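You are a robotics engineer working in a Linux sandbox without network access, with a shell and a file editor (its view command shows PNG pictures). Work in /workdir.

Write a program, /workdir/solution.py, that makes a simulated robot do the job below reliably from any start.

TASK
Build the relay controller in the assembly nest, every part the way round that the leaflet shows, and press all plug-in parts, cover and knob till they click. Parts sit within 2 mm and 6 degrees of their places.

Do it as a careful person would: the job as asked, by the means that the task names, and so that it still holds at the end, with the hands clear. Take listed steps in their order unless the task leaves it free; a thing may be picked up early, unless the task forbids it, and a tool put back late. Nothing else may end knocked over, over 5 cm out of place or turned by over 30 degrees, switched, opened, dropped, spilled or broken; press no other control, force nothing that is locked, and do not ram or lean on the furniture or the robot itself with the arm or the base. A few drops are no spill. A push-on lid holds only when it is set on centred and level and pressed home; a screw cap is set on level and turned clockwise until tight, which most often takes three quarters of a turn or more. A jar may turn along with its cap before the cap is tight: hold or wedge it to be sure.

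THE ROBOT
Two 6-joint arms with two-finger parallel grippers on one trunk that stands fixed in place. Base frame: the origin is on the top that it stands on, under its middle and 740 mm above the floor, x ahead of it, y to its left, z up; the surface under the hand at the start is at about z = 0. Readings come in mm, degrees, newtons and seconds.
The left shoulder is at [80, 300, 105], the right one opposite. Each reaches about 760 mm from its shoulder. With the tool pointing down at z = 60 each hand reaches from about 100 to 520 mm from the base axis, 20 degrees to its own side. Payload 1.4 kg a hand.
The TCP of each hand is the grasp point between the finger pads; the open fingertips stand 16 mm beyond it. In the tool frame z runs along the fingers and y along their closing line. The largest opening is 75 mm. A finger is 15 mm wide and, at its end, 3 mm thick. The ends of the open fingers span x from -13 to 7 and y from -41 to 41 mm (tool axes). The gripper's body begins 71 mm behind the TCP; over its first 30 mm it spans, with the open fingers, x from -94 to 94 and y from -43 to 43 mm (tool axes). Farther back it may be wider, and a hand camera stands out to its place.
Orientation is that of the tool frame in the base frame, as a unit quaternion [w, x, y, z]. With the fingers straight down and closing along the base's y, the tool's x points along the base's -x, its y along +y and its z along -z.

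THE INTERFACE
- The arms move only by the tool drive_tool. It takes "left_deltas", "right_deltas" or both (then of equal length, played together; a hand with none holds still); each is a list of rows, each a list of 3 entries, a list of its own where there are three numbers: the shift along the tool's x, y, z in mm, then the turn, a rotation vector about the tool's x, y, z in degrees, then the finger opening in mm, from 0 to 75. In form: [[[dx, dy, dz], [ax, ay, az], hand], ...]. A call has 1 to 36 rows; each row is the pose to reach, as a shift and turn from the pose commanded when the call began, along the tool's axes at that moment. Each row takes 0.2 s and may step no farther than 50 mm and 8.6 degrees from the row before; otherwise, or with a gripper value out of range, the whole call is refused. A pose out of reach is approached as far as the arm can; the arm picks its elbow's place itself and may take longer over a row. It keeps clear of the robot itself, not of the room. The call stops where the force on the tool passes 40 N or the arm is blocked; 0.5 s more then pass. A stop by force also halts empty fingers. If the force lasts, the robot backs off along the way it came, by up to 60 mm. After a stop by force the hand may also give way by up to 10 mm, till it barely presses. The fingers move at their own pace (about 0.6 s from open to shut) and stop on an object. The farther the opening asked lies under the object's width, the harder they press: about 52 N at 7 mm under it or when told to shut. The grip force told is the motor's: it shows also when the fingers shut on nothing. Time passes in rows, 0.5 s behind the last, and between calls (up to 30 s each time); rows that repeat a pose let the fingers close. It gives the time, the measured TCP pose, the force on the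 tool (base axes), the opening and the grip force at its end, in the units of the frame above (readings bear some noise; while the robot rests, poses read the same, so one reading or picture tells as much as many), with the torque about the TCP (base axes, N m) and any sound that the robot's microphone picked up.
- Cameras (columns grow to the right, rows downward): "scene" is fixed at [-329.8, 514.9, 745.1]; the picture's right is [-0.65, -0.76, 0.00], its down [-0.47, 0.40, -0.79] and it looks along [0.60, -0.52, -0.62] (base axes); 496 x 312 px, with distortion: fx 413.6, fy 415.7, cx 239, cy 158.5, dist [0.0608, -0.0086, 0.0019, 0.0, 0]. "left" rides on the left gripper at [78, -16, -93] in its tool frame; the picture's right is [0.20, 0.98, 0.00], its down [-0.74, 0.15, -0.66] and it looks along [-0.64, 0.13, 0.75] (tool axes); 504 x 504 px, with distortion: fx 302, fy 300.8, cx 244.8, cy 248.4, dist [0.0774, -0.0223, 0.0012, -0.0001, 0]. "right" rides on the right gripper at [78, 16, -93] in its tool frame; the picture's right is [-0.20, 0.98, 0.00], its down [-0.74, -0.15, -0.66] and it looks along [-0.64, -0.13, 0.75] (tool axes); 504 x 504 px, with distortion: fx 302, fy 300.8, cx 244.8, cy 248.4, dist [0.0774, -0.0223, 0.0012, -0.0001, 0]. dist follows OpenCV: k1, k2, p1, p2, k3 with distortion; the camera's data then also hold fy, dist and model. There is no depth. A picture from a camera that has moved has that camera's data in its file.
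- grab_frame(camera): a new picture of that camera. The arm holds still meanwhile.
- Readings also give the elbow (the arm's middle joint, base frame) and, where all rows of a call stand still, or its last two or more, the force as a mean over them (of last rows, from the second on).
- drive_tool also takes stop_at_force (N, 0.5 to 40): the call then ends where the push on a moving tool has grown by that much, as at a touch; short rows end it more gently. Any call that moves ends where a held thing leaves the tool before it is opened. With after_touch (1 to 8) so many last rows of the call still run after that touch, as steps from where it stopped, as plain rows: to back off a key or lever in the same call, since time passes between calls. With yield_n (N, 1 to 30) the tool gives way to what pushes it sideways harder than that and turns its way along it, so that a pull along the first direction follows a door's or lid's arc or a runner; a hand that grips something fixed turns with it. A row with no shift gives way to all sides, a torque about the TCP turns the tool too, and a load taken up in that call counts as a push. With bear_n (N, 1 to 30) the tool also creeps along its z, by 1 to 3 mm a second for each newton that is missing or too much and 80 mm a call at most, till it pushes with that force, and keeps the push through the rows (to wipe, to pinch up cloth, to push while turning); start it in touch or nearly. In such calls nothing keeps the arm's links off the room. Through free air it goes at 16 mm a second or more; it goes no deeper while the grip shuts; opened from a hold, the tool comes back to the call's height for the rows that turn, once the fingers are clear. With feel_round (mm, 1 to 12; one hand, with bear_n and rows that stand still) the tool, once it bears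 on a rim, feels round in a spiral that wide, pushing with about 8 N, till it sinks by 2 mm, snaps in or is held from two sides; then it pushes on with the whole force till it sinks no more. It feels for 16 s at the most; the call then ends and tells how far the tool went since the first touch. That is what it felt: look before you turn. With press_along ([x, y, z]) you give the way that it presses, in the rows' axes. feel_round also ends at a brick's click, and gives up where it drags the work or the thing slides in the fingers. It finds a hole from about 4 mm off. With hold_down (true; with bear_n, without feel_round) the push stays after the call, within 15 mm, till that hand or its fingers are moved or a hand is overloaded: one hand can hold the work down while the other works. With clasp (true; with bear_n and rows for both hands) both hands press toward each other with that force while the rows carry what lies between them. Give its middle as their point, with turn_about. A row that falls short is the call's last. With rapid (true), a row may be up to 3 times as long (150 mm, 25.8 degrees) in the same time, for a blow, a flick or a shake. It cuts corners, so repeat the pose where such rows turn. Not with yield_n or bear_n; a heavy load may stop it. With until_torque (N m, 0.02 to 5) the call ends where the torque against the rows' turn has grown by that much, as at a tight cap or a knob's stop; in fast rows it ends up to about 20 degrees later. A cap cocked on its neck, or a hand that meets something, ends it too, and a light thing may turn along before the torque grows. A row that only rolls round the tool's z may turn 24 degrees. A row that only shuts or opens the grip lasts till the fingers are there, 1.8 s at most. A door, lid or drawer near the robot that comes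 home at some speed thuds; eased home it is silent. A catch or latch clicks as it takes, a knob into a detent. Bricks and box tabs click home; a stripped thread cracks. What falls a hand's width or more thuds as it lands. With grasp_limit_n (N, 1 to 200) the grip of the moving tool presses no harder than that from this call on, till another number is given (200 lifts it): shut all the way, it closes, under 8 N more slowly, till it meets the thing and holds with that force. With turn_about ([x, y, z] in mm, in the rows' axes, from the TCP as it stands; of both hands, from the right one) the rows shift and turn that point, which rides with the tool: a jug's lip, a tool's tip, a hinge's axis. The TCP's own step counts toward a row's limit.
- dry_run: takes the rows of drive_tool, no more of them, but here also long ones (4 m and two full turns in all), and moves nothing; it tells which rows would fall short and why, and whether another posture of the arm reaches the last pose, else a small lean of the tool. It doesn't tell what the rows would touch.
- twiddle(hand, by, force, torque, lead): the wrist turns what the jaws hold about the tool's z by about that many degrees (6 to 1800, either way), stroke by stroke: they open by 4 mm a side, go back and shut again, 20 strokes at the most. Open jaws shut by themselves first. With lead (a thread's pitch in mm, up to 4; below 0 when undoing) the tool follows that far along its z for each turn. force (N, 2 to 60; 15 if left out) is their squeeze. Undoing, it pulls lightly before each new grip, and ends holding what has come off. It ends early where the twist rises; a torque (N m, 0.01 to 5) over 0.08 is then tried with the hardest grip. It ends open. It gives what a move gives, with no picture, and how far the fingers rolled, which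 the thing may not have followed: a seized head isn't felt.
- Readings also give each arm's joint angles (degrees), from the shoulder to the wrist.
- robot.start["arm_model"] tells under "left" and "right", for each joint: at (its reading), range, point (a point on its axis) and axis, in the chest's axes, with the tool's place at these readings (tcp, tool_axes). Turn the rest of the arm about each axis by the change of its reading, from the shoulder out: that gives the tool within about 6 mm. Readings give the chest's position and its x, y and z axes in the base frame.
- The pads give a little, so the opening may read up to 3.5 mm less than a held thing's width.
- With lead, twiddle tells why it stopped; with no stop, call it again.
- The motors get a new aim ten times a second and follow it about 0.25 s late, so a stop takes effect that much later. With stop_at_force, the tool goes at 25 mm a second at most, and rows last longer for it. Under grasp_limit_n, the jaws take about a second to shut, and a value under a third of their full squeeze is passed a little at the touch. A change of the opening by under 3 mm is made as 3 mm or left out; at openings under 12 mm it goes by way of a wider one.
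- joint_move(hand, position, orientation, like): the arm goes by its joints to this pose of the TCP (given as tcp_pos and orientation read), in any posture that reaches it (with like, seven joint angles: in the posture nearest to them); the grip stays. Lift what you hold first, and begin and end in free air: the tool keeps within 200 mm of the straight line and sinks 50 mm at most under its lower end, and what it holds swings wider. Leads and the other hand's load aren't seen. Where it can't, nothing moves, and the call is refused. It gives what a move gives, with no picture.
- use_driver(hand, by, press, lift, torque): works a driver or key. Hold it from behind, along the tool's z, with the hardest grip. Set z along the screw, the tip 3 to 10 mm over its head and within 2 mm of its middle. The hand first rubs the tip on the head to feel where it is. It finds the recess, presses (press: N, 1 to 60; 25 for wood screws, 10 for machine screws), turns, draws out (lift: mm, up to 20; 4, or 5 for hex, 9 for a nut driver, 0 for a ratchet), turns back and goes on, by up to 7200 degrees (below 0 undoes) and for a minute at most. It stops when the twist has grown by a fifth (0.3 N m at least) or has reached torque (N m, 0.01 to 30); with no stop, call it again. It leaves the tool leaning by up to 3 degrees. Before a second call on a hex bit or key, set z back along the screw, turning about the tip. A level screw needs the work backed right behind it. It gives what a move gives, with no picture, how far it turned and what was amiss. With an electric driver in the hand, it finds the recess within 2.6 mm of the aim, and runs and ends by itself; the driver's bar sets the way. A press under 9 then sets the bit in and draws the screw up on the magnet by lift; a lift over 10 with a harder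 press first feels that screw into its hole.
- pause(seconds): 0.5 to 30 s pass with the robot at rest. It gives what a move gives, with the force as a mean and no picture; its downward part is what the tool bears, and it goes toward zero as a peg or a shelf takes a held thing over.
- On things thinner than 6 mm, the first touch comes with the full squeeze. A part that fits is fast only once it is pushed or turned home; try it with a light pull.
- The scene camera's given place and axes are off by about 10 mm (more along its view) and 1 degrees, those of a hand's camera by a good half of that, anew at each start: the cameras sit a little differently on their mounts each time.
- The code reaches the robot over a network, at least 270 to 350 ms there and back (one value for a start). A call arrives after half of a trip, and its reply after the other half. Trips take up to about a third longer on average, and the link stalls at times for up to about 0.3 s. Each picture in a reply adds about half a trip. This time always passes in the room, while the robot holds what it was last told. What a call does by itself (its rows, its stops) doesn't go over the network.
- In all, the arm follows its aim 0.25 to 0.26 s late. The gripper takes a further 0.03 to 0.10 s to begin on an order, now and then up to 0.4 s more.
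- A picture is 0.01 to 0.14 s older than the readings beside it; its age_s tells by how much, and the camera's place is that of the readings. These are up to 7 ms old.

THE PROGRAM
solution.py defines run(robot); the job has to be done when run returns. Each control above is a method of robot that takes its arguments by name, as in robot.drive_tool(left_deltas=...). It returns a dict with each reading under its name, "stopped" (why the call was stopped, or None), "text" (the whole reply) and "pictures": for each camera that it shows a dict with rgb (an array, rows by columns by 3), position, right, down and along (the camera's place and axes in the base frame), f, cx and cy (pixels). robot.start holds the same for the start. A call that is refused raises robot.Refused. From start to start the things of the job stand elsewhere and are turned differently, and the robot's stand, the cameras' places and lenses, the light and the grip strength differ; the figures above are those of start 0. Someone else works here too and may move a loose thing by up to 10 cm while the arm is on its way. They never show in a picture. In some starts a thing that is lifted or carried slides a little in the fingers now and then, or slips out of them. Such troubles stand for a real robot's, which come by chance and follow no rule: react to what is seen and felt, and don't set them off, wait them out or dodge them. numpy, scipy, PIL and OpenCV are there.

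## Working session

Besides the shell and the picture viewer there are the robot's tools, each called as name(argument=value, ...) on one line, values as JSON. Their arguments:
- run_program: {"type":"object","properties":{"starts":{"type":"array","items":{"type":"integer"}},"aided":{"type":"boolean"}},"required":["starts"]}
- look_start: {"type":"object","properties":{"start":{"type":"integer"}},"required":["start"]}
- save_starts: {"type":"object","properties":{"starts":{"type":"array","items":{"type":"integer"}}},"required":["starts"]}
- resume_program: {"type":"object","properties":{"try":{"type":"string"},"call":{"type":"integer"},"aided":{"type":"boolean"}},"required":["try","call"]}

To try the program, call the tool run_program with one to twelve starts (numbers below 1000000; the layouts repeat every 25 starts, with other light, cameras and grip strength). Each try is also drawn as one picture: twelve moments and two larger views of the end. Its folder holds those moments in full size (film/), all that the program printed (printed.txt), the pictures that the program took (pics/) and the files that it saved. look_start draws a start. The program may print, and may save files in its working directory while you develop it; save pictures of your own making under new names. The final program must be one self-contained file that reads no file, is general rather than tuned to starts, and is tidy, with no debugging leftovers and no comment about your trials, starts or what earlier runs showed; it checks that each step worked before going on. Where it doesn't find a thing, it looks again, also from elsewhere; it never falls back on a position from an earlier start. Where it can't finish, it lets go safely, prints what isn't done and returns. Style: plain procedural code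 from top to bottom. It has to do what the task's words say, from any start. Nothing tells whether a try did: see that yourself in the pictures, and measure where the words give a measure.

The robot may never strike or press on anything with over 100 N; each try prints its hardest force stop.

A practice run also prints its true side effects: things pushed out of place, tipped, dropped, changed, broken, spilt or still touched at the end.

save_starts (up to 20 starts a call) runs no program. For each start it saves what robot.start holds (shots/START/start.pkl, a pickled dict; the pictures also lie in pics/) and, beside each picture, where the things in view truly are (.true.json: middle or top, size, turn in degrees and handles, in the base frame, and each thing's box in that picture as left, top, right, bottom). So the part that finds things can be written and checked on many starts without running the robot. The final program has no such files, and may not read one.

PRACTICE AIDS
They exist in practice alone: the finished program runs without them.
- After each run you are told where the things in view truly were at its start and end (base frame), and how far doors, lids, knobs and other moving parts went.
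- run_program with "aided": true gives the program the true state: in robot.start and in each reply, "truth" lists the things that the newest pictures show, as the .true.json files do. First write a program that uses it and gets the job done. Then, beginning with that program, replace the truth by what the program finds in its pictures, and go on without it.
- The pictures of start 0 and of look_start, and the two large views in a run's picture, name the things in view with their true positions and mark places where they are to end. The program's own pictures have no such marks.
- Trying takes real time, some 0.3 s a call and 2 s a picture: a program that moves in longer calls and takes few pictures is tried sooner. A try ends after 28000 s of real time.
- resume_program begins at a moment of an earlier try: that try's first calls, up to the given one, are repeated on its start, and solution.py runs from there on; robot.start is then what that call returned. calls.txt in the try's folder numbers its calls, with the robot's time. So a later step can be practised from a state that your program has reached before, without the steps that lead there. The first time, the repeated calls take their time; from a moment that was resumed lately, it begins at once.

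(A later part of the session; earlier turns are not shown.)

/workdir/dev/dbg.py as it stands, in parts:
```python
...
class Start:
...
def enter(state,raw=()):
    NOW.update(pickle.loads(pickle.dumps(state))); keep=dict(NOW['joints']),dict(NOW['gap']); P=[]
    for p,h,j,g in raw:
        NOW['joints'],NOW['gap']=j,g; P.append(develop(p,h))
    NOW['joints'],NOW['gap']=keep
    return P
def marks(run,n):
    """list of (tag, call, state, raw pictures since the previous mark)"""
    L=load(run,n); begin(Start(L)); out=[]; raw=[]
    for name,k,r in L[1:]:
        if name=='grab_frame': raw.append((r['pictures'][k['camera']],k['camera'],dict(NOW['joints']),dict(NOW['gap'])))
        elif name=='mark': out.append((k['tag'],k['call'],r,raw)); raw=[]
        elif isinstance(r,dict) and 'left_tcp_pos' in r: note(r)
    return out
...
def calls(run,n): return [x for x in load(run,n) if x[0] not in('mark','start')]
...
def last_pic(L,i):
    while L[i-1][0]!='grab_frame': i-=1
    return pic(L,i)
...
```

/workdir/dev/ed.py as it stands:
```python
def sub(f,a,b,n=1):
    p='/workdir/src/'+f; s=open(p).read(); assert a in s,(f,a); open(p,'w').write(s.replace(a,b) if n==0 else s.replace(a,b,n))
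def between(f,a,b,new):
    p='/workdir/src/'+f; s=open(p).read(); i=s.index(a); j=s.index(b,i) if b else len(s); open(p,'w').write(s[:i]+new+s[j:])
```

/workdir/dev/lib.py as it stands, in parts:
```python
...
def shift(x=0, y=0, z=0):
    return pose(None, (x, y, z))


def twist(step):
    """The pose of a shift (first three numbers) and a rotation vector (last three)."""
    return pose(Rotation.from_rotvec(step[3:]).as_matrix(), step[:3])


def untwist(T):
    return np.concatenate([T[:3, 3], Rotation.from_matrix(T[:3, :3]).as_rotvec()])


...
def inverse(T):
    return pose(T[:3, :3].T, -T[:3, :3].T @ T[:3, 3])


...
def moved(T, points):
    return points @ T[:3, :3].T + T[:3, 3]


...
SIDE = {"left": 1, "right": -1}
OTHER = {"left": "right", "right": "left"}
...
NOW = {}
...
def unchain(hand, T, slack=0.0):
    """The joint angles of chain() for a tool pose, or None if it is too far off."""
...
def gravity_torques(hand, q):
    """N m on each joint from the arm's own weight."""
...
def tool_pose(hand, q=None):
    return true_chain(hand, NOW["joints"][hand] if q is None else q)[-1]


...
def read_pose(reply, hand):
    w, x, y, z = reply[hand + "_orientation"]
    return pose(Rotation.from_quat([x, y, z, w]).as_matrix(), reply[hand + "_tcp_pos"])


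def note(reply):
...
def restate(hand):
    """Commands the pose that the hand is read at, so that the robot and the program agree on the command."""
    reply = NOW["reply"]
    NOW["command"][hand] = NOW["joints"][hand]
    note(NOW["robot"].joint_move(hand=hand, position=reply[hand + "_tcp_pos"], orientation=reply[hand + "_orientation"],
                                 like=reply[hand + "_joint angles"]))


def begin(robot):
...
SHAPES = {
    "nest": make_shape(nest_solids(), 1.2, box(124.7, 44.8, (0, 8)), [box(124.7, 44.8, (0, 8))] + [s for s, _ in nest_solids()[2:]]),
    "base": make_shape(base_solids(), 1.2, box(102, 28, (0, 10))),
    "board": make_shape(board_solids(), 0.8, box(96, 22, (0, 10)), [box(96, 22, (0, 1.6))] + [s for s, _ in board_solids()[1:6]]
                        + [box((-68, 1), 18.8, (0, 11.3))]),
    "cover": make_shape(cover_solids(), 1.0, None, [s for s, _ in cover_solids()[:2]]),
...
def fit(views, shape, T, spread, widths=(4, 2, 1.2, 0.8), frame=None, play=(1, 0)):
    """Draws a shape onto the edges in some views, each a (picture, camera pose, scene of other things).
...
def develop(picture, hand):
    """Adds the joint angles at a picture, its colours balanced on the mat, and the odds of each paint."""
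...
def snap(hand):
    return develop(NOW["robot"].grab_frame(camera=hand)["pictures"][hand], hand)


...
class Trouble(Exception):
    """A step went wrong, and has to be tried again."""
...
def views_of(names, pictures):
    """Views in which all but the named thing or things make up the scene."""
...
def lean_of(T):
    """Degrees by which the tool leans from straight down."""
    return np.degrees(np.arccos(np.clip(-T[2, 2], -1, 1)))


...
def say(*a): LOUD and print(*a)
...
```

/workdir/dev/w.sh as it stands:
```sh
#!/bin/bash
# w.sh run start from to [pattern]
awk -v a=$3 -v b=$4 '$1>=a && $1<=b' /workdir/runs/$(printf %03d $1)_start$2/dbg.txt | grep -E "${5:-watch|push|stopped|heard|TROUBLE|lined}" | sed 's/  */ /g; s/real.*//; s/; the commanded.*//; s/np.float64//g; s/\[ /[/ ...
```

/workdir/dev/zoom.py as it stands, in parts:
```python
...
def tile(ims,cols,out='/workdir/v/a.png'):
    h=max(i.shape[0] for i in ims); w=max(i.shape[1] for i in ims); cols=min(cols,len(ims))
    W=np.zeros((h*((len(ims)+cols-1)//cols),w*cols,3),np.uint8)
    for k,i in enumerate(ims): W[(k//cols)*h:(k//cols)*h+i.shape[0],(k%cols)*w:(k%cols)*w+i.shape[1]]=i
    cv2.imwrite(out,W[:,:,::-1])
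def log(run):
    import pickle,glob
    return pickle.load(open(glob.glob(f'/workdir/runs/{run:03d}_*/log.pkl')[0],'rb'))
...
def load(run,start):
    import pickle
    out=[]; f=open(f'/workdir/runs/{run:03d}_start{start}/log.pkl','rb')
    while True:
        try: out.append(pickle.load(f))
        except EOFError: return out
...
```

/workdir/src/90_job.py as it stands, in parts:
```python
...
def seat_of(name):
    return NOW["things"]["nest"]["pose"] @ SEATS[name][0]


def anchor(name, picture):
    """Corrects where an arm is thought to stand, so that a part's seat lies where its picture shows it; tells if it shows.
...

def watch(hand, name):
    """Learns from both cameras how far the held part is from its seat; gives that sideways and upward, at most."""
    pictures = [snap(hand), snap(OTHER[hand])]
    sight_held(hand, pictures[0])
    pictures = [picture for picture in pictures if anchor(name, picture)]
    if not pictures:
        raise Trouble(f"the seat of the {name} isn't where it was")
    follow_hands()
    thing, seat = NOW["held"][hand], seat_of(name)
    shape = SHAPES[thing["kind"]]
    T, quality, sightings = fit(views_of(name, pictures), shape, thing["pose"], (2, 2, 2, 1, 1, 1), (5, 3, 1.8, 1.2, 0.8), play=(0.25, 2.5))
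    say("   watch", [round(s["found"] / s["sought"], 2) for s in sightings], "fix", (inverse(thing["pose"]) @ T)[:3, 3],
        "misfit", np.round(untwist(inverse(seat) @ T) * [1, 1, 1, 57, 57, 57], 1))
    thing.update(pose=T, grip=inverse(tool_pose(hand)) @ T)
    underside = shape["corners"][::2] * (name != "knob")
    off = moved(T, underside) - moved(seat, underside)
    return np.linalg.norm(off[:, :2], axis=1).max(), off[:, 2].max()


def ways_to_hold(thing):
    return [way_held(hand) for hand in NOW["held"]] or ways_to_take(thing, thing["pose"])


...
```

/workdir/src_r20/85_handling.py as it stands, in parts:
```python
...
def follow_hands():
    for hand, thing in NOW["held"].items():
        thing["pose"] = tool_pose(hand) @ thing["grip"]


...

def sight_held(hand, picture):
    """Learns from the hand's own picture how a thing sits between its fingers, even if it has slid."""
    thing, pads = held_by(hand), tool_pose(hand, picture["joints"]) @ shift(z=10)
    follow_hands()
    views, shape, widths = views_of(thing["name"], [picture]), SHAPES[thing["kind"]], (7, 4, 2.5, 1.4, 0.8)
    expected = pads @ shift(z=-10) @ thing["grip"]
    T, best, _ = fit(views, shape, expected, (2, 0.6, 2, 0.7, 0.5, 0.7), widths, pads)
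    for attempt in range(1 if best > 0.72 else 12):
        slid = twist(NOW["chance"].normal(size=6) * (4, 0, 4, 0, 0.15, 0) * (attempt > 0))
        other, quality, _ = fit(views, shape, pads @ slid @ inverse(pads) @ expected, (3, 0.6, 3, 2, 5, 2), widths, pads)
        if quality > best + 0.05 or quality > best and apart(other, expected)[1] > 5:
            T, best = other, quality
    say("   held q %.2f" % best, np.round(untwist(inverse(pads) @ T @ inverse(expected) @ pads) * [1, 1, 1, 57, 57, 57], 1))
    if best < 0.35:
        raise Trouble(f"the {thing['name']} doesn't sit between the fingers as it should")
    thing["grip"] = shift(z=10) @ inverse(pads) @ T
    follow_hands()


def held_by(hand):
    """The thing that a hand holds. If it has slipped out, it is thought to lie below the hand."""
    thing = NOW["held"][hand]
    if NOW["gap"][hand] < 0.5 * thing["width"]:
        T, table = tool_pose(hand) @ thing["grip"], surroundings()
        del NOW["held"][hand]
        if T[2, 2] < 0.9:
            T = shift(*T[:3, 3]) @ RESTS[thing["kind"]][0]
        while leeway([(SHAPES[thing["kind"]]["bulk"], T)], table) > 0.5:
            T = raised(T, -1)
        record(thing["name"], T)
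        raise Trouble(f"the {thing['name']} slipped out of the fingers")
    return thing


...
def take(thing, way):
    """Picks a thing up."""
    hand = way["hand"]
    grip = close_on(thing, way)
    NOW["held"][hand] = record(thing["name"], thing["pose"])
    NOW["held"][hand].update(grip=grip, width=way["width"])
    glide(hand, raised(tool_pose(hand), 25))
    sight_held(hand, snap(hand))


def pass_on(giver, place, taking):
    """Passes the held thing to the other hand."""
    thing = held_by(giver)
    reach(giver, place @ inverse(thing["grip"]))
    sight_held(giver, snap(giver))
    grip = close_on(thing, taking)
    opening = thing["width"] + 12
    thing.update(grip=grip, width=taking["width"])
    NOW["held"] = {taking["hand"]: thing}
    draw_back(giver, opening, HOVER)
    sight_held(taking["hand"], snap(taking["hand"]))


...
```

View /workdir/v/a.png

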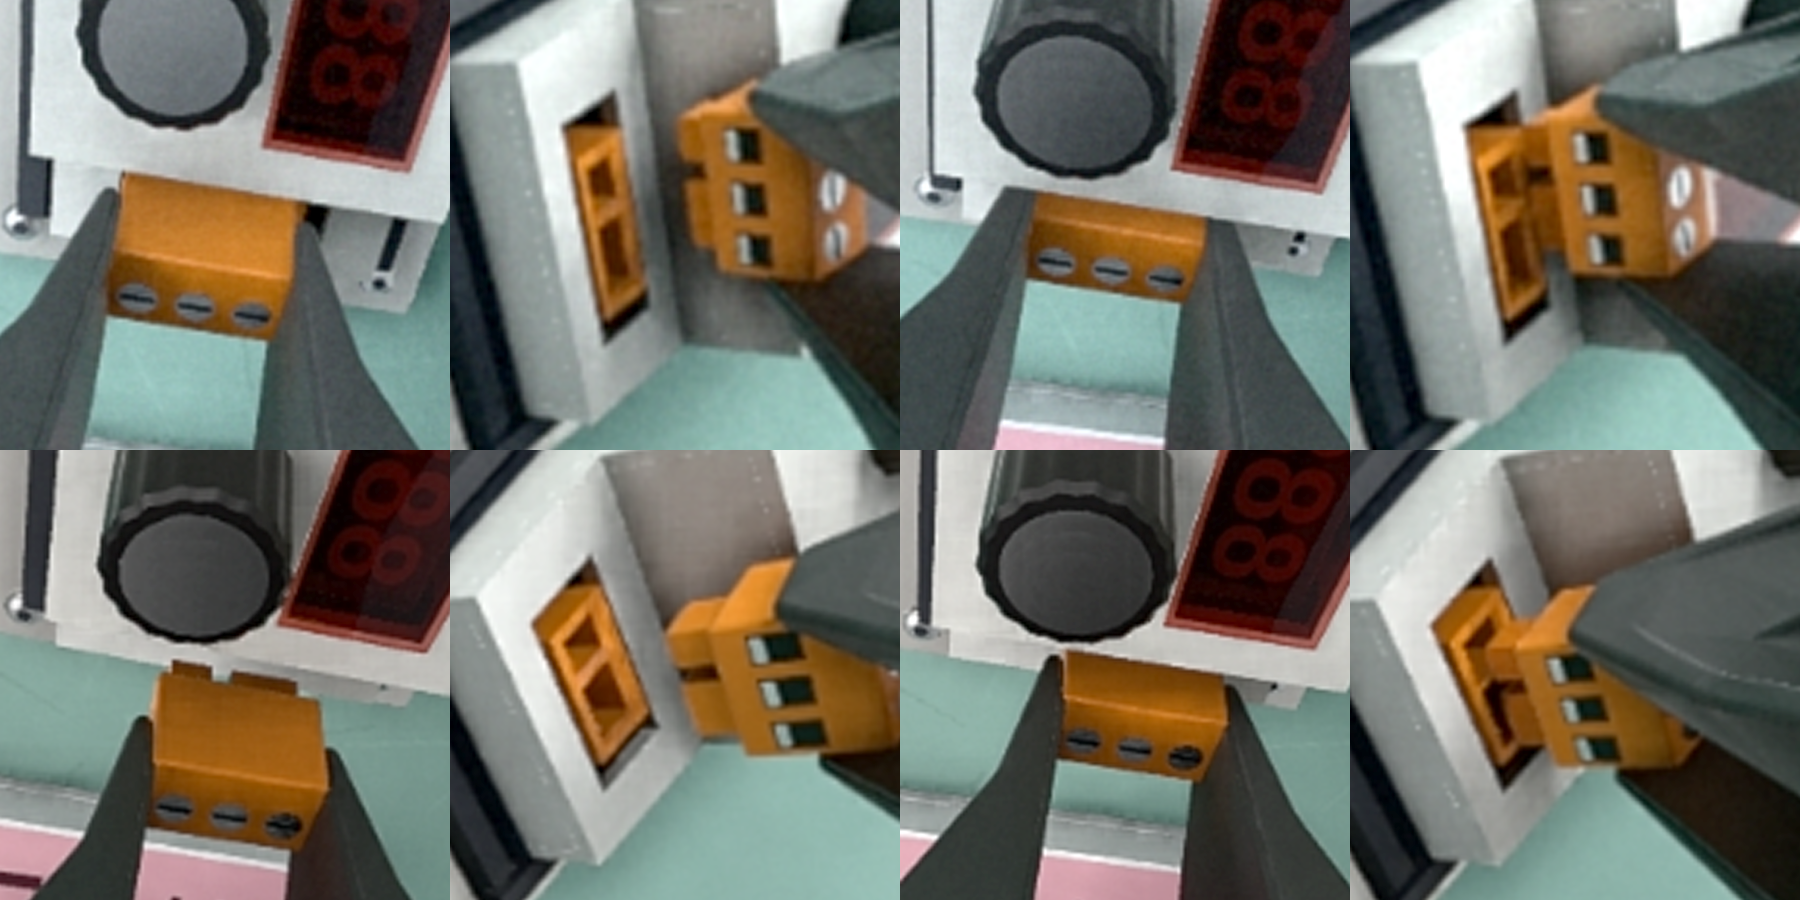

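```bash
cd /workdir/dev; python - <<'P'
from ed import *
between('85_handling.py','def sight_held(','def held_by','''def sight_held(hand, pictures=()):
    """Learns how a thing sits between the fingers, even if it has slid: from some pictures, or from a new one of that hand."""
    firm = (2, 2, 2, 1, 1.5, 1) if pictures else (2, 0.6, 2, 0.7, 0.5, 0.7)
    pictures = pictures or [snap(hand)]
    thing, pads = held_by(hand), tool_pose(hand) @ shift(z=10)
    follow_hands()
    views, fits = views_of(thing["name"], pictures), []
    for attempt in range(13):
        slid = twist(NOW["chance"].normal(size=6) * (4, 0, 4, 0, 0.15, 0) * (attempt > 1))
        T, quality, sightings = fit(views, SHAPES[thing["kind"]], pads @ slid @ inverse(pads) @ thing["pose"],
                                    (3, firm[1], 3, 2, 5, 2) if attempt else firm, (7, 4, 2.5, 1.4, 0.8), pads, (0.25, 2.5 * (len(views) > 1)))
        fits.append((sum(s["found"] - 0.4 * s["sought"] for s in sightings) * (0.87 if attempt else 1), T, quality, sightings))
        if attempt and fits[0][2] > 0.68:
            break
    _, T, quality, sightings = max(fits, key=lambda result: result[0])
    say("   held q %.2f" % quality, [round(s["found"] / s["sought"], 2) for s in sightings], np.round(untwist(inverse(pads) @ T @ inverse(thing["pose"]) @ pads) * [1, 1, 1, 57, 57, 57], 1), len(fits))
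    if quality < 0.3:
        raise Trouble(f"the {thing['name']} doesn't sit between the fingers as it should")
    thing.update(pose=T, grip=inverse(tool_pose(hand)) @ T)


''')
sub('85_handling.py','sight_held(hand, snap(hand))','sight_held(hand)',0)
sub('85_handling.py','sight_held(giver, snap(giver))','sight_held(giver)')
sub('85_handling.py','sight_held(taking["hand"], snap(taking["hand"]))','sight_held(taking["hand"])')
between('90_job.py','def watch(','def ways_to_hold','''def watch(hand, name):
    """Learns from both cameras how far the held part is from its seat; gives that sideways and upward, at most."""
    pictures = [picture for picture in (snap(hand), snap(OTHER[hand])) if anchor(name, picture)]
    if not pictures:
        raise Trouble(f"the seat of the {name} isn't where it was")
    sight_held(hand, pictures)
    thing, seat = NOW["held"][hand], seat_of(name)
    say("   watch", np.round(untwist(inverse(seat) @ thing["pose"]) * [1, 1, 1, 57, 57, 57], 1))
    underside = SHAPES[thing["kind"]]["corners"][::2] * (name != "knob")
    off = moved(thing["pose"], underside) - moved(seat, underside)
    return np.linalg.norm(off[:, :2], axis=1).max(), off[:, 2].max()


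''')
P
cat > t_seq.py <<'P'
from dbg import *
import sys,lib,os
def seqs(run,n):
    M=marks(run,n)
    for i,(tag,c,st,raw) in enumerate(M):
        if tag.startswith('held'):
            raws=[];j=i+1
            while j<len(M):
                raws+=[(r,k==0 and j>i+1) for k,r in enumerate(M[j][3])]
                if not M[j][0].startswith('lined'): break
                j+=1
            yield tag[5:],c,st,raws
def play(name,st,raws,most=99):
    enter(st); hand=next(iter(NOW['held'])); out=[]
    for (a,peck),(b,_) in list(zip(raws[::2],raws[1::2]))[:most]:
        if a[1]!=hand or b[1]==hand: break
        P=[]
        for p,h,j,g in (a,b):
            NOW['joints'],NOW['gap']=dict(j),dict(g); P.append(develop(p,h))
        it=iter(P); lib.snap=lambda h:next(it); log=[]; lib.say=lambda *a:log.append(a); t=time.process_time()
        try: lib.watch(hand,name)
        except Trouble as e: print('  ',e); continue
        print('  *' if peck else '   ',' '.join(a[2][2:] for a in log if 'anchor' in a[0]) if os.environ.get('A') else '',*[np.round(x,2) if not isinstance(x,str) else x[8:] for x in log[-2]],log[-1][1],'%.1fs'%(time.process_time()-t))
if __name__=='__main__':
  for n in sys.argv[2:]:
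    for name,c,st,raws in seqs(int(sys.argv[1]),int(n)):
        if os.environ.get('K','') in name: print(n,c,name); play(name,st,raws,int(os.environ.get('N',99)))
P
cd ..; ./build.sh; cd dev; (K=plug N=14 python t_seq.py 20 115 111 > /tmp/w1.txt & K=plug N=14 python t_seq.py 20 120 122 > /tmp/w2.txt; wait); cat /tmp/w1.txt /tmp/w2.txt | sed 's/  */ /g; s/\[ /[/g'
```

```text
115 579 orange plug
 q 0.74 [0.78 0.71] [3. -0.8 -3.4 0.5 -13. 0.7] 13 [-1.4 -0.3 18.1 -0. -12.3 -0.4] 7.6s
 q 0.71 [0.63 0.76] [1.7 0.3 -1. 0.3 12.1 -1.7] 13 [-11.5 -4.4 17.1 0.7 13.3 1. ] 4.9s
 * q 0.67 [0.54 0.74] [0.2 -0.1 -0.4 -0.3 -0.1 0.3] 13 [-10.2 -3.5 6.6 1.2 7. 0.6] 6.9s
 q 0.69 [0.63 0.71] [-0.2 0.4 -2.1 0.1 -0.7 0.1] 2 [-6.2 -1.2 17.5 2.2 5.2 0.7] 6.2s
 q 0.71 [0.71 0.7 ] [-0.3 -1.4 2.8 -0.5 -0.9 0.4] 2 [-2.1 1.6 21.9 3.6 2.7 0.6] 6.2s
 * q 0.68 [0.64 0.7 ] [-0.1 -0.9 0.9 -0.2 -0.2 -0. ] 13 [0.5 3.3 15.6 3.6 -6.6 2.7] 4.5s
 q 0.68 [0.57 0.75] [1.3 2.6 -1.5 -0.1 0.1 0.1] 2 [-1. 1.3 2.7 2.8 -5.2 1.2] 3.5s
 q 0.75 [0.69 0.79] [-0.3 -0.7 -0.7 0.5 3.6 -1.9] 2 [-2. 0.4 5.6 2.3 -2.2 3. ] 3.6s
 * q 0.74 [0.74 0.73] [-1.2 -0. 1.9 -0.5 -0.2 1.7] 2 [10.9 4.8 9.1 4.6 -3.8 1.7] 3.4s
 q 0.75 [0.69 0.8 ] [1.4 0.8 -1.7 0.1 -2.6 0.4] 2 [12.6 6.2 18.4 5.3 -7.1 1.2] 6.8s
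 * q 0.73 [0.68 0.77] [-1.6 -1.4 2.1 0.1 -0.4 0.1] 2 [4.6 3.1 13. 1.3 -2.9 -0.1] 6.8s
 q 0.68 [0.61 0.71] [-0.5 -0. -0.4 0. 0.8 0.2] 13 [3.2 1.5 7.2 0.5 -2. -0.2] 6.0s
 q 0.71 [0.72 0.7 ] [1.2 1.6 0.1 -0.1 -0.5 0.2] 2 [5.7 2.9 17.5 1.5 -3.6 -0.6] 5.4s
 * q 0.71 [0.59 0.78] [-0.4 -0.7 0.1 -0. 1. -0.2] 2 [3.8 2.7 10.5 1.1 -0.7 -0.9] 4.9s
111 475 orange plug
 q 0.79 [0.79 0.77] [2. -0.2 -2.2 1.3 -1.4 0.7] 2 [0.4 1.1 22.2 1.6 1.1 -0.9] 5.0s
 q 0.79 [0.8 0.75] [-0.1 -0.9 -0.7 0.3 0.2 0.3] 2 [0.9 -0.5 17.6 0. -0.1 -0. ] 4.9s
 * q 0.77 [0.77 0.77] [0.3 0.9 0.8 -0.4 0.5 0.2] 2 [0.3 -0.8 7.3 -0.7 -0.3 0. ] 3.9s
111 517 green plug
 q 0.74 [0.74 0.77] [1.3 -0.2 -0.7 -0.2 -0.1 -0.1] 2 [2.6 -0.3 21.1 -0.2 -0.3 0.1] 6.3s
 q 0.74 [0.73 0.78] [0.2 0. -0. 0.2 0.2 -0.1] 2 [-0.2 1.3 18.7 0. -0.1 0.1] 3.7s
 * q 0.84 [0.86 0.73] [-0.3 0.1 -0. 0.1 -1.3 0.1] 2 [-4.5 0.7 6.9 -0.6 13. -0.1] 4.2s
 q 0.83 [0.86 0.63] [0.2 -0.3 -0.1 0.1 -0.2 0.1] 2 [-3.9 1. 7.1 -0.6 13.2 -0.1] 5.5s
 * q 0.78 [0.82 0.44] [-0.6 -0. 0.8 0.2 0.8 0.1] 2 [-0.4 0.4 -0.7 0. -0.9 -0.2] 5.5s
120 643 orange plug
 q 0.76 [0.68 0.81] [4.1 -0.2 -3.9 0.3 -3.2 -1. ] 2 [-2.8 -2.1 18.3 0. -3.1 0.8] 6.4s
 q 0.78 [0.71 0.82] [-0.2 0.1 -0.1 -0.1 -1.3 -0.3] 2 [-0.9 -0.7 20.7 -1. -5.4 0.9] 3.6s
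 * q 0.75 [0.68 0.8 ] [0.1 -0.8 -0.2 -0.4 0.6 -0.1] 2 [-1.6 1.1 6.7 -0.2 0.1 -0.1] 3.6s
 q 0.74 [0.63 0.81] [0.4 0.7 0.3 -0.1 -0. -0.1] 2 [-1.7 0.8 6.7 -0.2 0.1 0.2] 6.1s
 * q 0.76 [0.72 0.78] [-0.2 -0.9 -0. -0.1 -2.6 0.4] 2 [7.8 -0.7 7.6 -0.8 -20.7 0. ] 3.5s
 q 0.72 [0.67 0.74] [0.4 0. 0. 0.1 -0. -0. ] 2 [12.1 0.1 7.9 -1.2 -23.5 -0.1] 6.4s
 q 0.70 [0.7 0.7] [2.3 -1.6 -1.2 0.1 0.9 -0.1] 2 [13.4 -0.7 10.4 -0.5 -23.8 -0.9] 6.3s
 q 0.77 [0.72 0.79] [-3.2 0.7 1. -0.5 0.1 0.2] 2 [13.9 -0.6 11. -0.3 -23.1 -0.8] 3.4s
 * q 0.72 [0.64 0.79] [-0. 0.5 0.5 0.2 0.8 0.4] 2 [8.1 4.9 7. 0.3 -1. -0.7] 3.6s
 q 0.70 [0.59 0.79] [0.2 0.4 -0.2 0.2 0.1 0.3] 2 [7.9 4.9 7.2 -0. -1.1 -0.8] 3.8s
 * q 0.73 [0.65 0.8 ] [0.5 0.1 -0.4 0.2 0.2 -0.1] 2 [7.7 4.3 7.3 1.9 -4.7 0.6] 3.7s
 q 0.75 [0.66 0.81] [-1.1 -0.9 0.6 0.1 -0.3 -0. ] 2 [8.7 5.5 6.7 1.9 -6. 1. ] 6.9s
 q 0.74 [0.68 0.79] [0.8 1.3 -0.8 -0.1 -0.4 -0.2] 2 [8.2 5.1 9.8 2. -6.2 1. ] 7.0s
 * q 0.74 [0.67 0.79] [-0. -0.1 0.3 -0.1 0.7 -0.2] 2 [0.7 1.4 6.6 -0.4 -0.4 0.2] 5.3s
120 753 green plug
 q 0.80 [0.8 0.8] [0.6 -0.1 -0.4 -0.5 -1.9 -0.3] 2 [1.3 -0.6 19.1 -0.9 1.5 0.7] 3.5s
 q 0.82 [0.83 0.76] [-0.1 0.5 0.1 -0.4 -0.5 -0.3] 2 [1.5 0.9 16.6 -0.1 0.9 0.4] 5.6s
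 * q 0.84 [0.85 0.64] [-0.3 -0.3 0.3 -0.1 1.9 -0.2] 2 [0.2 -0.1 0.3 -0.1 -1.3 0.3] 3.6s
122 447 orange plug
 q 0.69 [0.71 0.68] [0.7 -0.2 -0.7 0.2 1.1 -0.8] 2 [0.9 -3.3 19.7 -1.3 0.5 0.2] 5.7s
 q 0.70 [0.7 0.7] [0.5 1.4 0.2 -0.3 0.4 -1.7] 13 [-1.2 0.4 13.6 -0.5 1. -0.4] 6.5s
 * q 0.66 [0.51 0.67] [-1.2 -3. -0.3 0.4 1. -0.1] 13 [2.4 -0.1 6.3 -0.7 -9.3 0.1] 7.6s
 q 0.74 [0.64 0.75] [0.5 1.7 -0.2 -0.1 0.3 -0.6] 2 [0.4 -1.3 7.4 -1.1 -8.5 0.4] 4.3s
 * q 0.72 [0.7 0.72] [0.1 0.1 -0.1 0.1 0.4 -0.3] 2 [0.2 1.3 7. -0. -0.5 0.1] 5.7s
 q 0.70 [0.71 0.7 ] [0.4 0.5 -0.4 0.3 -0.2 -0.1] 2 [3.4 2. 7.1 -0.1 -2.3 0.3] 5.7s
 q 0.68 [0.68 0.68] [-0.6 -1.2 0.6 0.3 -0. -0.1] 13 [2.9 1.6 7.1 -0.2 -2.3 0.3] 3.9s
 * q 0.71 [0.56 0.73] [-1.6 0. -1. -0.8 10.8 -0.4] 13 [-0.6 -0.9 7. -0.8 -0.8 1.4] 3.6s
 q 0.70 [0.65 0.71] [1.2 1.1 0.3 0.1 0.3 -0.1] 2 [-0.3 -1. 7. -2.1 -2.4 2.5] 2.3s
 q 0.73 [0.6 0.75] [-0.3 -1.3 -0.3 -0.5 -7.7 0.2] 2 [1.5 -1.7 8.3 -2.1 -9.8 2.9] 2.3s
 * q 0.70 [0.54 0.71] [-0.3 0.2 -0. 0.4 2.6 -0.5] 2 [-1.2 -0.9 6.4 -0.5 -1.8 1.4] 2.4s
 q 0.70 [0.62 0.71] [-0.2 0.4 -0.1 0.4 6.7 -0.8] 13 [-3.4 -1.2 6.1 -1.6 3.6 3. ] 3.3s
 q 0.72 [0.57 0.74] [0.2 -1.3 0.9 -0.5 -11.4 0.4] 13 [-1. -2. 7.5 -1.9 -7.3 2.9] 3.1s
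 * q 0.73 [0.66 0.75] [0.5 0.6 -0.2 -0. 0.1 -0.3] 2 [-0.4 1.6 7. -0.2 0.9 1.1] 2.2s
```

```bash
cd /workdir; dev/w.sh 20 115 100 190 'watch|push|stopped|heard|TROUBLE|lined|settled' | sed 's/watch .*fix/w/'; dev/w.sh 20 115 683 757 'hover|closed|held q|TROUBLE|carry|move|settled|lead'
```

```text
 100 203 w [1.19 -0.05 -1.99] misfit [1.7 -2.7 15.9 0.5 0.1 0.3]
 102 207 settled 1 [-0.11 -0.45 1.92]
 104 207 w [1.29 -0.5 -1.9 ] misfit [-0.2 -1.1 16.6 -0.6 -0.1 -0.2]
 111 216 settled 6 [-0.17 1.39 -0.52]
 111 216 ## lined board 
 114 218 w [0.93 -0.75 -1.85] misfit [-0.7 1.1 6. 0.1 0.6 0.3]
 115 221 push 8 [-0.3, -1.2, 10.6]
 118 223 w [1.71 -0.79 -2.79] misfit [-0.8 1.5 5.3 0.3 0.6 0.4]
 121 226 w [1.55 0.47 -2.53] misfit [0.5 2. 8.1 0.2 0.5 0.4]
 125 233 settled 3 [0.65 0.08 0.48]
 125 233 ## lined board 
 128 235 w [1.22 -0.23 -2.25] misfit [-4.8 -1.3 5.3 0.3 0.9 0.3]
 129 238 push 8 [1.1, -1.0, 11.0]
 132 240 w [1.23 -0.2 -2.4 ] misfit [-4.9 -1.3 5.5 0.4 1. 0.3]
 135 243 w [1.52 -0.04 -2.38] misfit [-4.7 -1. 7.1 0.2 1.1 0.2]
 140 250 settled 4 [0.03 0.4 0.45]
 140 250 ## lined board 
 143 251 w [0.53 0.21 -2.56] misfit [-0.1 0.4 5.5 0.6 0.6 0. ]
 144 255 push 8 [-1.0, 0.8, 9.8]
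 147 256 w [0.66 0.48 -3.03] misfit [0.2 0.8 5.1 0.6 0.7 -0.1]
 150 259 w [2.64 0.2 -1.55] misfit [-0. 0.6 7.6 0.4 0.7 -0. ]
 156 267 settled 5 [-0.36 0.67 0.16]
 156 267 ## lined board 
 159 269 w [1.57 -0.07 -1.9 ] misfit [-3.7 -2.1 5.8 0.8 0.4 -0.1]
 160 272 push 8 [1.2, -1.7, 13.7]
 163 274 w [1.65 -0.1 -2.31] misfit [-3.7 -2.1 5.9 1. 0.4 -0.2]
 166 277 w [2.28 -0.78 -2.75] misfit [-2.1 -1.4 9.3 0.8 0.4 -0.2]
 171 284 settled 4 [0.35 -0.39 -0.13]
 171 284 ## lined board 
 174 286 w [1.55 -0.52 -2.42] misfit [-3.3 0.1 5.5 -0.5 0.8 0. ]
 177 289 w [1.64 -0.07 -2.42] misfit [-3.1 0.1 7.9 -0.8 0.9 -0. ]
 181 295 settled 3 [-0. 0.87 0.16]
 181 295 ## lined board 
 184 296 w [1.29 -0.7 -1.55] misfit [0.6 -0.5 -0.6 0.5 -0.5 0.1]
 185 300 push 8 [1.7, -1.9, 9.0]
 188 301 w [0.89 -0.85 -1.07] misfit [-0.2 -0.7 -1.3 0.6 0.2 0.1]
 683 1168 green plug 2 right q 0.73 lead 156 [137.7 -253.4 7.3] [-1. -0. -0.01]
 683 1168 carry green plug None None
 683 1168 move green plug [] ('right', (14.999999999999996), array([37.5 , 64.95, 0. ]))
 686 1177 settled 0 [-0.75 1.62 0.16]
 691 1188 green plug 1 right q 0.71 lead 38 [171. -205.8 5.9] [-0.99 -0.1 -0.04]
 693 1193 green plug 2 right q 0.75 lead 164 [170.5 -205.8 6.7] [-1. 0.01 -0.02]
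 693 1193 carry green plug None None
 693 1193 move green plug ('left', (34.67291658485961), array([415.51, -44.81, 6.45])) False
 696 1204 hover q 0.68 [9.5 -4.7 13.7 1.1 0.8 -1.1]
 698 1206 hover q 0.67 [9.9 -5.3 7.6 1. 1.8 -0.6]
 700 1208 hover q 0.68 [8.8 -2.8 8. 1.1 1.3 -0.6]
 707 1218 settled 6 [0.02 -1.29 -1.66]
 710 1222 TROUBLE the fingers missed the green plug
 712 1227 green plug 1 left q 0.70 lead 104 [171.7 -205.2 10. ] [-1. -0.01 -0.05]
 714 1233 green plug 2 left q 0.67 lead 162 [170.7 -206.1 8.3] [-1. -0.02 -0.02]
 714 1233 carry green plug None None
 714 1233 move green plug ('left', (28.682043732955265), array([418.79, -17.46, 6.45])) False
 716 1238 hover q 0.69 [7.3 -4.1 16.5 1.7 1.5 -0.1]
 718 1240 hover q 0.67 [7. -3. 10.6 1.2 1.4 -0.6]
 720 1242 hover q 0.69 [4.7 -3.6 10.1 1.2 1. -0.7]
 727 1252 settled 6 [1.3 2.27 -5.93]
 730 1256 TROUBLE the fingers missed the green plug
 733 1261 green plug 1 left q 0.78 lead 119 [171.9 -205.4 7.3] [-1. -0. -0.02]
 735 1266 green plug 2 left q 0.69 lead 195 [172. -206.4 5.9] [-1. -0.01 -0.02]
 735 1266 carry green plug None None
 735 1266 move green plug ('left', (22.75702699221157), array([332.69, 244.21, 6.45])) False
 737 1272 hover q 0.71 [8.2 -5.3 16.5 1.6 1.7 -0.6]
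 739 1273 hover q 0.71 [8.9 -3.3 11.5 1.7 2. 0.3]
 741 1275 hover q 0.66 [7.2 -3. 11.7 1.2 1.5 -0.8]
 748 1285 settled 6 [-1.64 -1.31 -0.05]
 751 1289 TROUBLE the fingers missed the green plug
 753 1292 green plug 1 left q 0.77 lead 93 [172. -205.2 7.3] [-1. -0. -0.02]
 755 1297 green plug 2 left q 0.68 lead 186 [172. -206.2 6. ] [-1. -0.01 -0.02]
 755 1297 carry green plug None None
 755 1297 move green plug ('left', (19.793584911795985), array([431.7 , 8.47, 6.45])) False
 757 1302 hover q 0.66 [5.7 -4.2 16.3 1.2 1.2 0.1]
```

```bash
cd /workdir/dev; python - <<'P'
from dbg import *
L=calls(20,115)
for i in (694,695,697,699,707,708,709): print(i,L[i-1][0],L[i-1][2].get('stopped'),[l for l in L[i-1][2]['text'].split('\n') if not l.startswith(('right','left_c','left_ft','left_f','left_g','left_o','chest','t:'))])
M=marks(20,115)
for tag,c,st,raw in M:
    if tag=='lined board':
        enter(st); hand=next(iter(NOW['held'])); seat=seat_of('board'); g=NOW['held'][hand]['grip']
        f=lambda q:np.round(untwist(inverse(seat)@tool_pose(hand,q)@g)*[1,1,1,57,57,57],1)
        a=f(NOW['joints'][hand]); cm=f(NOW['command'][hand]); note(L[c][2]); print(c,hand,'lean %.0f'%lean_of(tool_pose(hand)),a,cm[:3],'->',f(NOW['joints'][hand]),L[c][2][hand+'_contact_force'],len(L[c][1][hand+'_deltas']))
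print(seat[:3,:3].round(2),np.degrees(NOW['joints'][hand]),g.round(2))
P
```

```text
694 drive_tool None ['left_tcp_pos: [211.4, 370.8, 194.9]', 'left_joint angles: [-27.8, -28.8, 0.0, 109.5, 79.0, 86.8, -1.9]', 'left_elbow: [-35.1, 249.9, 336.0]', 'stops so far: 1, the hardest at 40 N']
695 drive_tool None ['left_tcp_pos: [177.3, -180.8, 70.1]', 'left_joint angles: [75.0, 28.9, 0.0, 84.6, 32.9, 81.5, -18.5]', 'left_elbow: [97.9, 157.0, 336.1]', "left joints allow a turn about the tool's z of: [100.0, -140.0]", 'stops so far: 1, the hardest at 40 N']
697 drive_tool None ['left_tcp_pos: [177.5, -183.6, 65.5]', 'left_joint angles: [75.0, 29.1, 0.0, 85.7, 30.7, 81.3, -17.7]', 'left_elbow: [97.9, 157.0, 336.1]', "left joints allow a turn about the tool's z of: [100.0, -140.0]", 'stops so far: 1, the hardest at 40 N']
699 drive_tool None ['left_tcp_pos: [175.1, -182.8, 65.0]', 'left_joint angles: [75.2, 29.0, 0.0, 85.9, 30.9, 81.5, -17.6]', 'left_elbow: [97.9, 157.0, 336.1]', "left joints allow a turn about the tool's z of: [100.0, -140.0]", 'stops so far: 1, the hardest at 40 N']
707 drive_tool None ['left_tcp_pos: [172.6, -185.6, 44.2]', 'left_joint angles: [75.5, 30.7, 0.0, 88.1, 27.1, 81.3, -17.1]', 'left_elbow: [99.1, 149.9, 332.0]', "left joints allow a turn about the tool's z of: [100.0, -140.0]", 'stops so far: 1, the hardest at 40 N']
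708 drive_tool None ['left_tcp_pos: [174.7, -200.2, 40.2]', 'left_joint angles: [75.8, 33.5, 0.0, 84.9, 26.7, 81.5, -17.0]', 'left_elbow: [100.8, 139.0, 324.9]', "left joints allow a turn about the tool's z of: [100.0, -140.0]", 'stops so far: 1, the hardest at 40 N']
709 drive_tool None ['left_tcp_pos: [174.5, -200.3, 40.4]', 'left_mean force: [-0.59, 1.46, -0.38]', 'left_joint angles: [75.8, 33.5, 0.0, 84.9, 26.7, 81.5, -17.0]', 'left_elbow: [100.8, 139.0, 324.9]', "left joints allow a turn about the tool's z of: [100.0, -140.0]", 'stops so far: 1, the hardest at 40 N']
111 left lean 1 [ 1.4  0.1 11.   0.  -0.1  0.1] [ 0.7  2.7 13.5] -> [-0.4  1.2  5.   0.5  0.   0.1] [2.8, -4.8, 7.1] 5
125 left lean 1 [ 0.1 -0.7 10.  -0.3  0.1 -0. ] [-0.6  0.1 15.8] -> [-2.3 -0.9  4.6 -0.   0.5  0.1] [1.7, -3.5, 5.3] 4
140 left lean 2 [ 1.6 -0.  10.  -0.1 -0.1  0.1] [-0.1  0.1 13.1] -> [ 1.6 -0.1  5.1  0.8 -0.  -0.1] [2.8, -6.3, 4.9] 4
156 left lean 2 [-0.5  0.3 10.3 -0.2  0.1 -0. ] [-1.4  1.5 16.3] -> [-2.4 -1.5  5.3  0.1  0.2 -0. ] [-0.2, -0.1, 4.5] 4
171 left lean 2 [-0.4  0.5 10.6 -0.2  0.2 -0.1] [-1.3  2.1 14.3] -> [-2.2  0.2  4.5  0.2  0.4 -0.1] [2.0, -2.9, 4.4] 5
181 left lean 3 [ 0.9 -0.9 10.3 -0.2  0.1 -0. ] [-0.3  0.1 15.3] -> [ 1.1  0.3 -1.1  0.1 -0.4  0.1] [1.1, -0.9, 1.9] 4
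[[ 0.01  1.    0.  ]
 [-1.    0.01  0.  ]
 [ 0.   -0.    1.  ]] [ 53.59  29.12  85.41  60.88  88.23 -40.23] [[-1.    0.01 -0.03 13.36]
 [ 0.01  1.    0.03 -0.09]
 [ 0.03  0.03 -1.   30.63]
 [ 0.    0.    0.    1.  ]]
```

```bash
cd /workdir/dev; python - <<'P'
from dbg import *
L=calls(20,115)
M=marks(20,115)
for tag,c,st,raw in M:
    if c in (710,730,751) :
        enter(st); print(tag,c,np.degrees(NOW['command']['left']),np.degrees(NOW['joints']['left']),np.degrees(NOW['joints']['right']))
for i in range(695,711):
    n,k,r=L[i-1]
    if n=='drive_tool': print(i,len(k.get('left_deltas',[])),np.round(k['left_deltas'][-1][0],1),np.round(k['left_deltas'][-1][1],1),r['left_tcp_pos'],r['left_joint angles'],r['left_contact_force'])
print(L[707][2]['text'])
tile([last_pic(L,i) for i in (696,700,712)],3)
P
```

```text
trouble green plug 710 [ 75.07  28.11  86.88  30.37  81.08 -17.72] [ 75.3   27.12  86.65  29.26  81.82 -17.96] [-25.18 -27.71 107.81  80.07  89.98  -0.43]
trouble green plug 730 [ 76.59  47.07  49.91  62.69  85.58 -17.65] [ 76.86  46.41  49.07  62.88  86.19 -17.7 ] [-25.25 -27.93 107.97  79.92  89.77  -0.58]
trouble green plug 751 [ 76.62  46.31  51.21  62.46  85.08 -18.04] [ 76.88  45.11  51.91  61.38  85.7  -18.09] [-55.14 -10.19  90.26  79.84  89.59  -0.28]
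695 22 [ 300.1 -482.4   45.2] [ 52.4  -9.6 108.2] [177.3, -180.8, 70.1] [75.0, 28.9, 0.0, 84.6, 32.9, 81.5, -18.5] [0.9, -0.7, 1.9]
697 2 [ 0.1 -1.9  3.3] [ 0.2 -0.8 -0.6] [177.5, -183.6, 65.5] [75.0, 29.1, 0.0, 85.7, 30.7, 81.3, -17.7] [0.8, -1.7, 1.7]
699 2 [ 1.6 -2.5 -0.7] [ 0.1  0.5 -0. ] [175.1, -182.8, 65.0] [75.2, 29.0, 0.0, 85.9, 30.9, 81.5, -17.6] [1.4, -2.3, 0.8]
701 3 [-4.5  2.  12.8] [-0.3 -1.   0.1] [174.9, -193.3, 58.2] [75.6, 30.8, 0.0, 85.1, 28.8, 81.6, -17.3] [-0.9, 3.4, -0.8]
702 3 [ 7.7 -0.4  0.5] [ 0.1  0.9 -0.3] [175.1, -186.6, 49.8] [75.4, 30.7, 0.0, 86.6, 28.6, 81.5, -17.2] [-2.0, 6.5, -0.5]
703 2 [-2.6 -2.6  0.9] [ 0.1 -0.4  0.3] [172.7, -188.8, 51.1] [75.7, 30.7, 0.0, 86.7, 28.1, 81.5, -17.3] [-0.3, -1.3, 0.4]
704 2 [4.5 1.7 1.1] [-0.1  0.3 -0.3] [174.2, -188.2, 50.9] [75.5, 30.6, 0.0, 86.7, 28.2, 81.4, -17.3] [1.0, -2.3, 0.6]
705 2 [-1.2 -2.1  1.6] [ 0.  -0.4  0.3] [173.2, -189.0, 48.5] [75.6, 30.7, 0.0, 87.4, 27.2, 81.3, -17.3] [1.0, -0.7, 0.0]
706 2 [ 3.6 -0.2  0.3] [ 0.1  0.5 -0.2] [171.8, -187.2, 45.4] [75.7, 30.7, 0.0, 88.0, 26.9, 81.4, -17.1] [0.7, -1.8, 0.5]
707 2 [0.5 1.5 0.4] [-0.1 -0.1 -0. ] [172.6, -185.6, 44.2] [75.5, 30.7, 0.0, 88.1, 27.1, 81.3, -17.1] [-0.8, 0.7, -0.6]
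708 4 [-9.5  1.  13.7] [ 0.1 -0.3  0.2] [174.7, -200.2, 40.2] [75.8, 33.5, 0.0, 84.9, 26.7, 81.5, -17.0] [-1.0, 3.4, 0.0]
709 1 [0. 0. 0.] [0. 0. 0.] [174.5, -200.3, 40.4] [75.8, 33.5, 0.0, 84.9, 26.7, 81.5, -17.0] [-0.5, 2.5, 0.2]
710 3 [ -9.    4.5 -44.3] [-1.4 -1.9  0.9] [177.0, -186.2, 78.8] [75.3, 27.1, 0.0, 86.6, 29.2, 81.8, -17.9] [0.6, -2.4, 0.5]
t: 1219.3
left_tcp_pos: [174.7, -200.2, 40.2]
left_orientation: [0.226, 0.704, 0.64, -0.209]
left_contact_force: [-1.0, 3.4, 0.0]
left_ft_torque: [0.01, 0.0, 0.0]
left_finger_gap: 41.4
left_grip_force: 0.1
left_joint angles: [75.8, 33.5, 0.0, 84.9, 26.7, 81.5, -17.0]
left_elbow: [100.8, 139.0, 324.9]
right_tcp_pos: [212.3, -371.9, 198.9]
right_orientation: [0.168, 0.211, 0.962, -0.038]
right_contact_force: [0.0, 0.1, 0.0]
right_ft_torque: [-0.03, 0.04, -0.03]
right_finger_gap: 0.0
right_grip_force: 25.2
right_joint angles: [-25.2, -27.8, 0.0, 107.9, 80.0, 89.9, -0.5]
right_elbow: [-33.0, -255.9, 339.1]
left joints allow a turn about the tool's z of: [100.0, -140.0]
chest position: [-0.0, 0.0, 105.0]
chest axes: [[1.0, 0.0, 0.0], [0.0, 1.0, 0.0], [0.0, 0.0, 1.0]]
stops so far: 1, the hardest at 40 N
```

```bash
cd /workdir/dev; cat > t_fric.py <<'P'
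from dbg import *
import sys
def moves(run,n):
    L=load(run,n); begin(Start(L)); C={h:read_pose(L[0][2],h) for h in SIDE}; out=[]; i=0
    for name,k,r in L[1:]:
        if name=='mark' or not isinstance(r,dict): continue
        i+=1
        if 'left_tcp_pos' not in r: continue
        before=dict(NOW['joints']); note(r)
        if name=='joint_move': C[k['hand']]=read_pose(dict({k['hand']+'_orientation':k['orientation'],k['hand']+'_tcp_pos':k['position']}),k['hand'])
        if name=='drive_tool':
            for h in SIDE:
                if h+'_deltas' in k:
                    rows=k[h+'_deltas']; c0=unchain(h,C[h],1)
                    qs=[unchain(h,C[h]@twist(np.r_[d[0],np.radians(d[1])]),1) for d in rows]
                    d=rows[-1]; C[h]=C[h]@twist(np.r_[d[0],np.radians(d[1])])
                    if not r['stopped']: out.append(dict(i=i,h=h,c0=c0,qs=np.array(qs),q0=before[h],q=NOW['joints'][h],f=np.array(r[h+'_contact_force']),g=gravity_torques(h,NOW['joints'][h]),held=r[h+'_finger_gap']))
    return out
if __name__=='__main__':
    D={n:moves(20,n) for n in (101,102,111,115,120,122)}; pickle.dump(D,open('fric.pkl','wb'))
    import matplotlib; matplotlib.use('Agg'); import matplotlib.pyplot as plt
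    fig,ax=plt.subplots(6,6,figsize=(20,13))
    for a,(n,M) in zip(ax,D.items()):
        for j in range(6):
            for h,mk in (('left','o'),('right','x')):
                X=[(m['g'][j],np.degrees(m['qs'][-1,j]-m['q'][j]),np.sign(m['q'][j]-m['q0'][j])) for m in M if m['h']==h and np.linalg.norm(m['f'])<6 and abs(m['q'][j]-m['q0'][j])>np.radians(.7) and np.sign(m['qs'][-1,j]-np.r_[m['c0'][j],m['qs'][:,j]][-2])==np.sign(m['q'][j]-m['q0'][j])]
                X=np.array(X); a[j].scatter(X[:,0]+np.random.randn(len(X))*.01,X[:,1],c=np.where(X[:,2]>0,'r','b'),marker=mk,s=9,linewidths=.6)
            a[j].set_ylim(-1.8,1.8); a[j].grid(); a[j].set_title('%d j%d'%(n,j+1),fontsize=8)
    plt.tight_layout(); plt.savefig('/workdir/v/a.png',dpi=90)
P
python t_fric.py 2>&1 | tail -3
```

```text
    import matplotlib; matplotlib.use('Agg'); import matplotlib.pyplot as plt
    ^^^^^^^^^^^^^^^^^
ModuleNotFoundError: No module named 'matplotlib'
```

View /workdir/v/a.png

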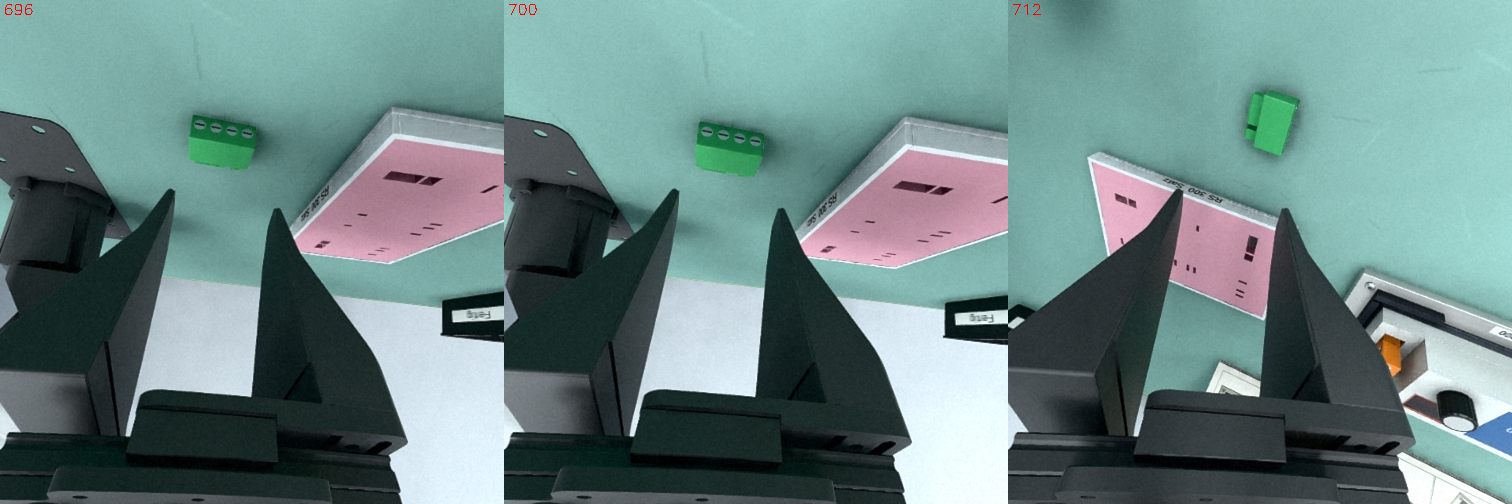

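```bash
cd /workdir/dev; python - <<'P'
from dbg import *
D=pickle.load(open('fric.pkl','rb'))
for n,M in D.items():
    for h in SIDE:
        out=[]
        for j in range(6):
            X=np.array([(m['g'][j],np.degrees(m['qs'][-1,j]-m['q'][j]),np.sign(m['q'][j]-m['q0'][j])) for m in M if m['h']==h and np.linalg.norm(m['f'])<6 and abs(m['q'][j]-m['q0'][j])>np.radians(.7) and np.sign(m['qs'][-1,j]-np.r_[m['c0'][j],m['qs'][:,j]][-2])==np.sign(m['q'][j]-m['q0'][j])])
            A=np.c_[X[:,2],X[:,0] if j in(1,2,3,4) else np.ones(len(X))]; w=np.ones(len(X))
            for _ in range(5):
                c=np.linalg.lstsq(A*w[:,None],X[:,1]*w,rcond=None)[0]; r=X[:,1]-A@c; w=1/np.sqrt(1+(r/.2)**2)
            out.append('f%.2f g%+.3f s%.2f'%(c[0],c[1],1.48*np.median(abs(r))))
        print(n,h[0],' | '.join(out))
print(np.array([m['g'] for m in D[115]]).mean(0),np.array([m['g'] for m in D[115]]).std(0))
P
```

```text
101 l f0.14 g+0.002 s0.17 | f-0.09 g+0.063 s0.56 | f0.21 g-0.039 s0.42 | f0.26 g+0.035 s0.37 | f0.20 g-0.287 s0.23 | f0.21 g-0.015 s0.26
101 r f0.09 g-0.115 s0.21 | f0.11 g+0.013 s0.26 | f0.23 g-0.027 s0.53 | f0.22 g-0.097 s0.35 | f0.29 g+0.662 s0.28 | f0.29 g-0.188 s0.27
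102 l f0.19 g-0.101 s0.14 | f0.32 g-0.008 s0.21 | f0.23 g-0.008 s0.21 | f0.32 g-0.117 s0.15 | f0.16 g-0.037 s0.16 | f0.28 g-0.090 s0.20
102 r f0.22 g-0.196 s0.11 | f0.28 g-0.015 s0.26 | f0.32 g+0.017 s0.13 | f0.25 g-0.197 s0.09 | f0.04 g-0.182 s0.18 | f0.14 g-0.248 s0.17
111 l f0.18 g-0.069 s0.14 | f0.30 g-0.010 s0.27 | f0.19 g+0.000 s0.30 | f0.23 g+0.041 s0.23 | f0.25 g+0.136 s0.16 | f0.14 g-0.038 s0.20
111 r f0.15 g-0.000 s0.11 | f0.30 g-0.002 s0.19 | f0.18 g-0.013 s0.20 | f0.17 g-0.003 s0.19 | f0.31 g-0.063 s0.12 | f0.10 g+0.040 s0.24
115 l f0.16 g-0.021 s0.18 | f0.26 g+0.005 s0.27 | f0.19 g-0.009 s0.34 | f0.19 g+0.045 s0.35 | f0.16 g-0.179 s0.16 | f0.21 g+0.049 s0.23
115 r f0.04 g+0.120 s0.24 | f0.18 g+0.025 s0.30 | f0.20 g-0.021 s0.28 | f0.27 g+0.077 s0.37 | f0.34 g+0.265 s0.29 | f0.12 g+0.284 s0.32
120 l f-0.04 g-0.027 s0.37 | f0.21 g+0.022 s0.69 | f0.18 g+0.061 s0.68 | f0.36 g-0.793 s1.10 | f0.03 g-0.439 s0.37 | f0.14 g-0.331 s0.38
120 r f0.15 g+0.007 s0.17 | f0.22 g+0.005 s0.23 | f0.20 g-0.009 s0.33 | f0.16 g-0.015 s0.34 | f0.33 g-0.032 s0.17 | f0.12 g+0.007 s0.25
122 l f0.15 g-0.018 s0.13 | f0.34 g-0.000 s0.29 | f0.23 g-0.029 s0.40 | f0.19 g+0.017 s0.34 | f0.28 g+0.100 s0.16 | f0.18 g+0.016 s0.17
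122 r f0.13 g-0.001 s0.17 | f0.26 g+0.009 s0.18 | f0.21 g-0.013 s0.29 | f0.24 g+0.043 s0.29 | f0.20 g-0.209 s0.11 | f0.17 g-0.002 s0.18
[0.   8.15 5.52 0.34 0.05 0.  ] [0.   3.14 0.46 0.42 0.17 0.01]
```

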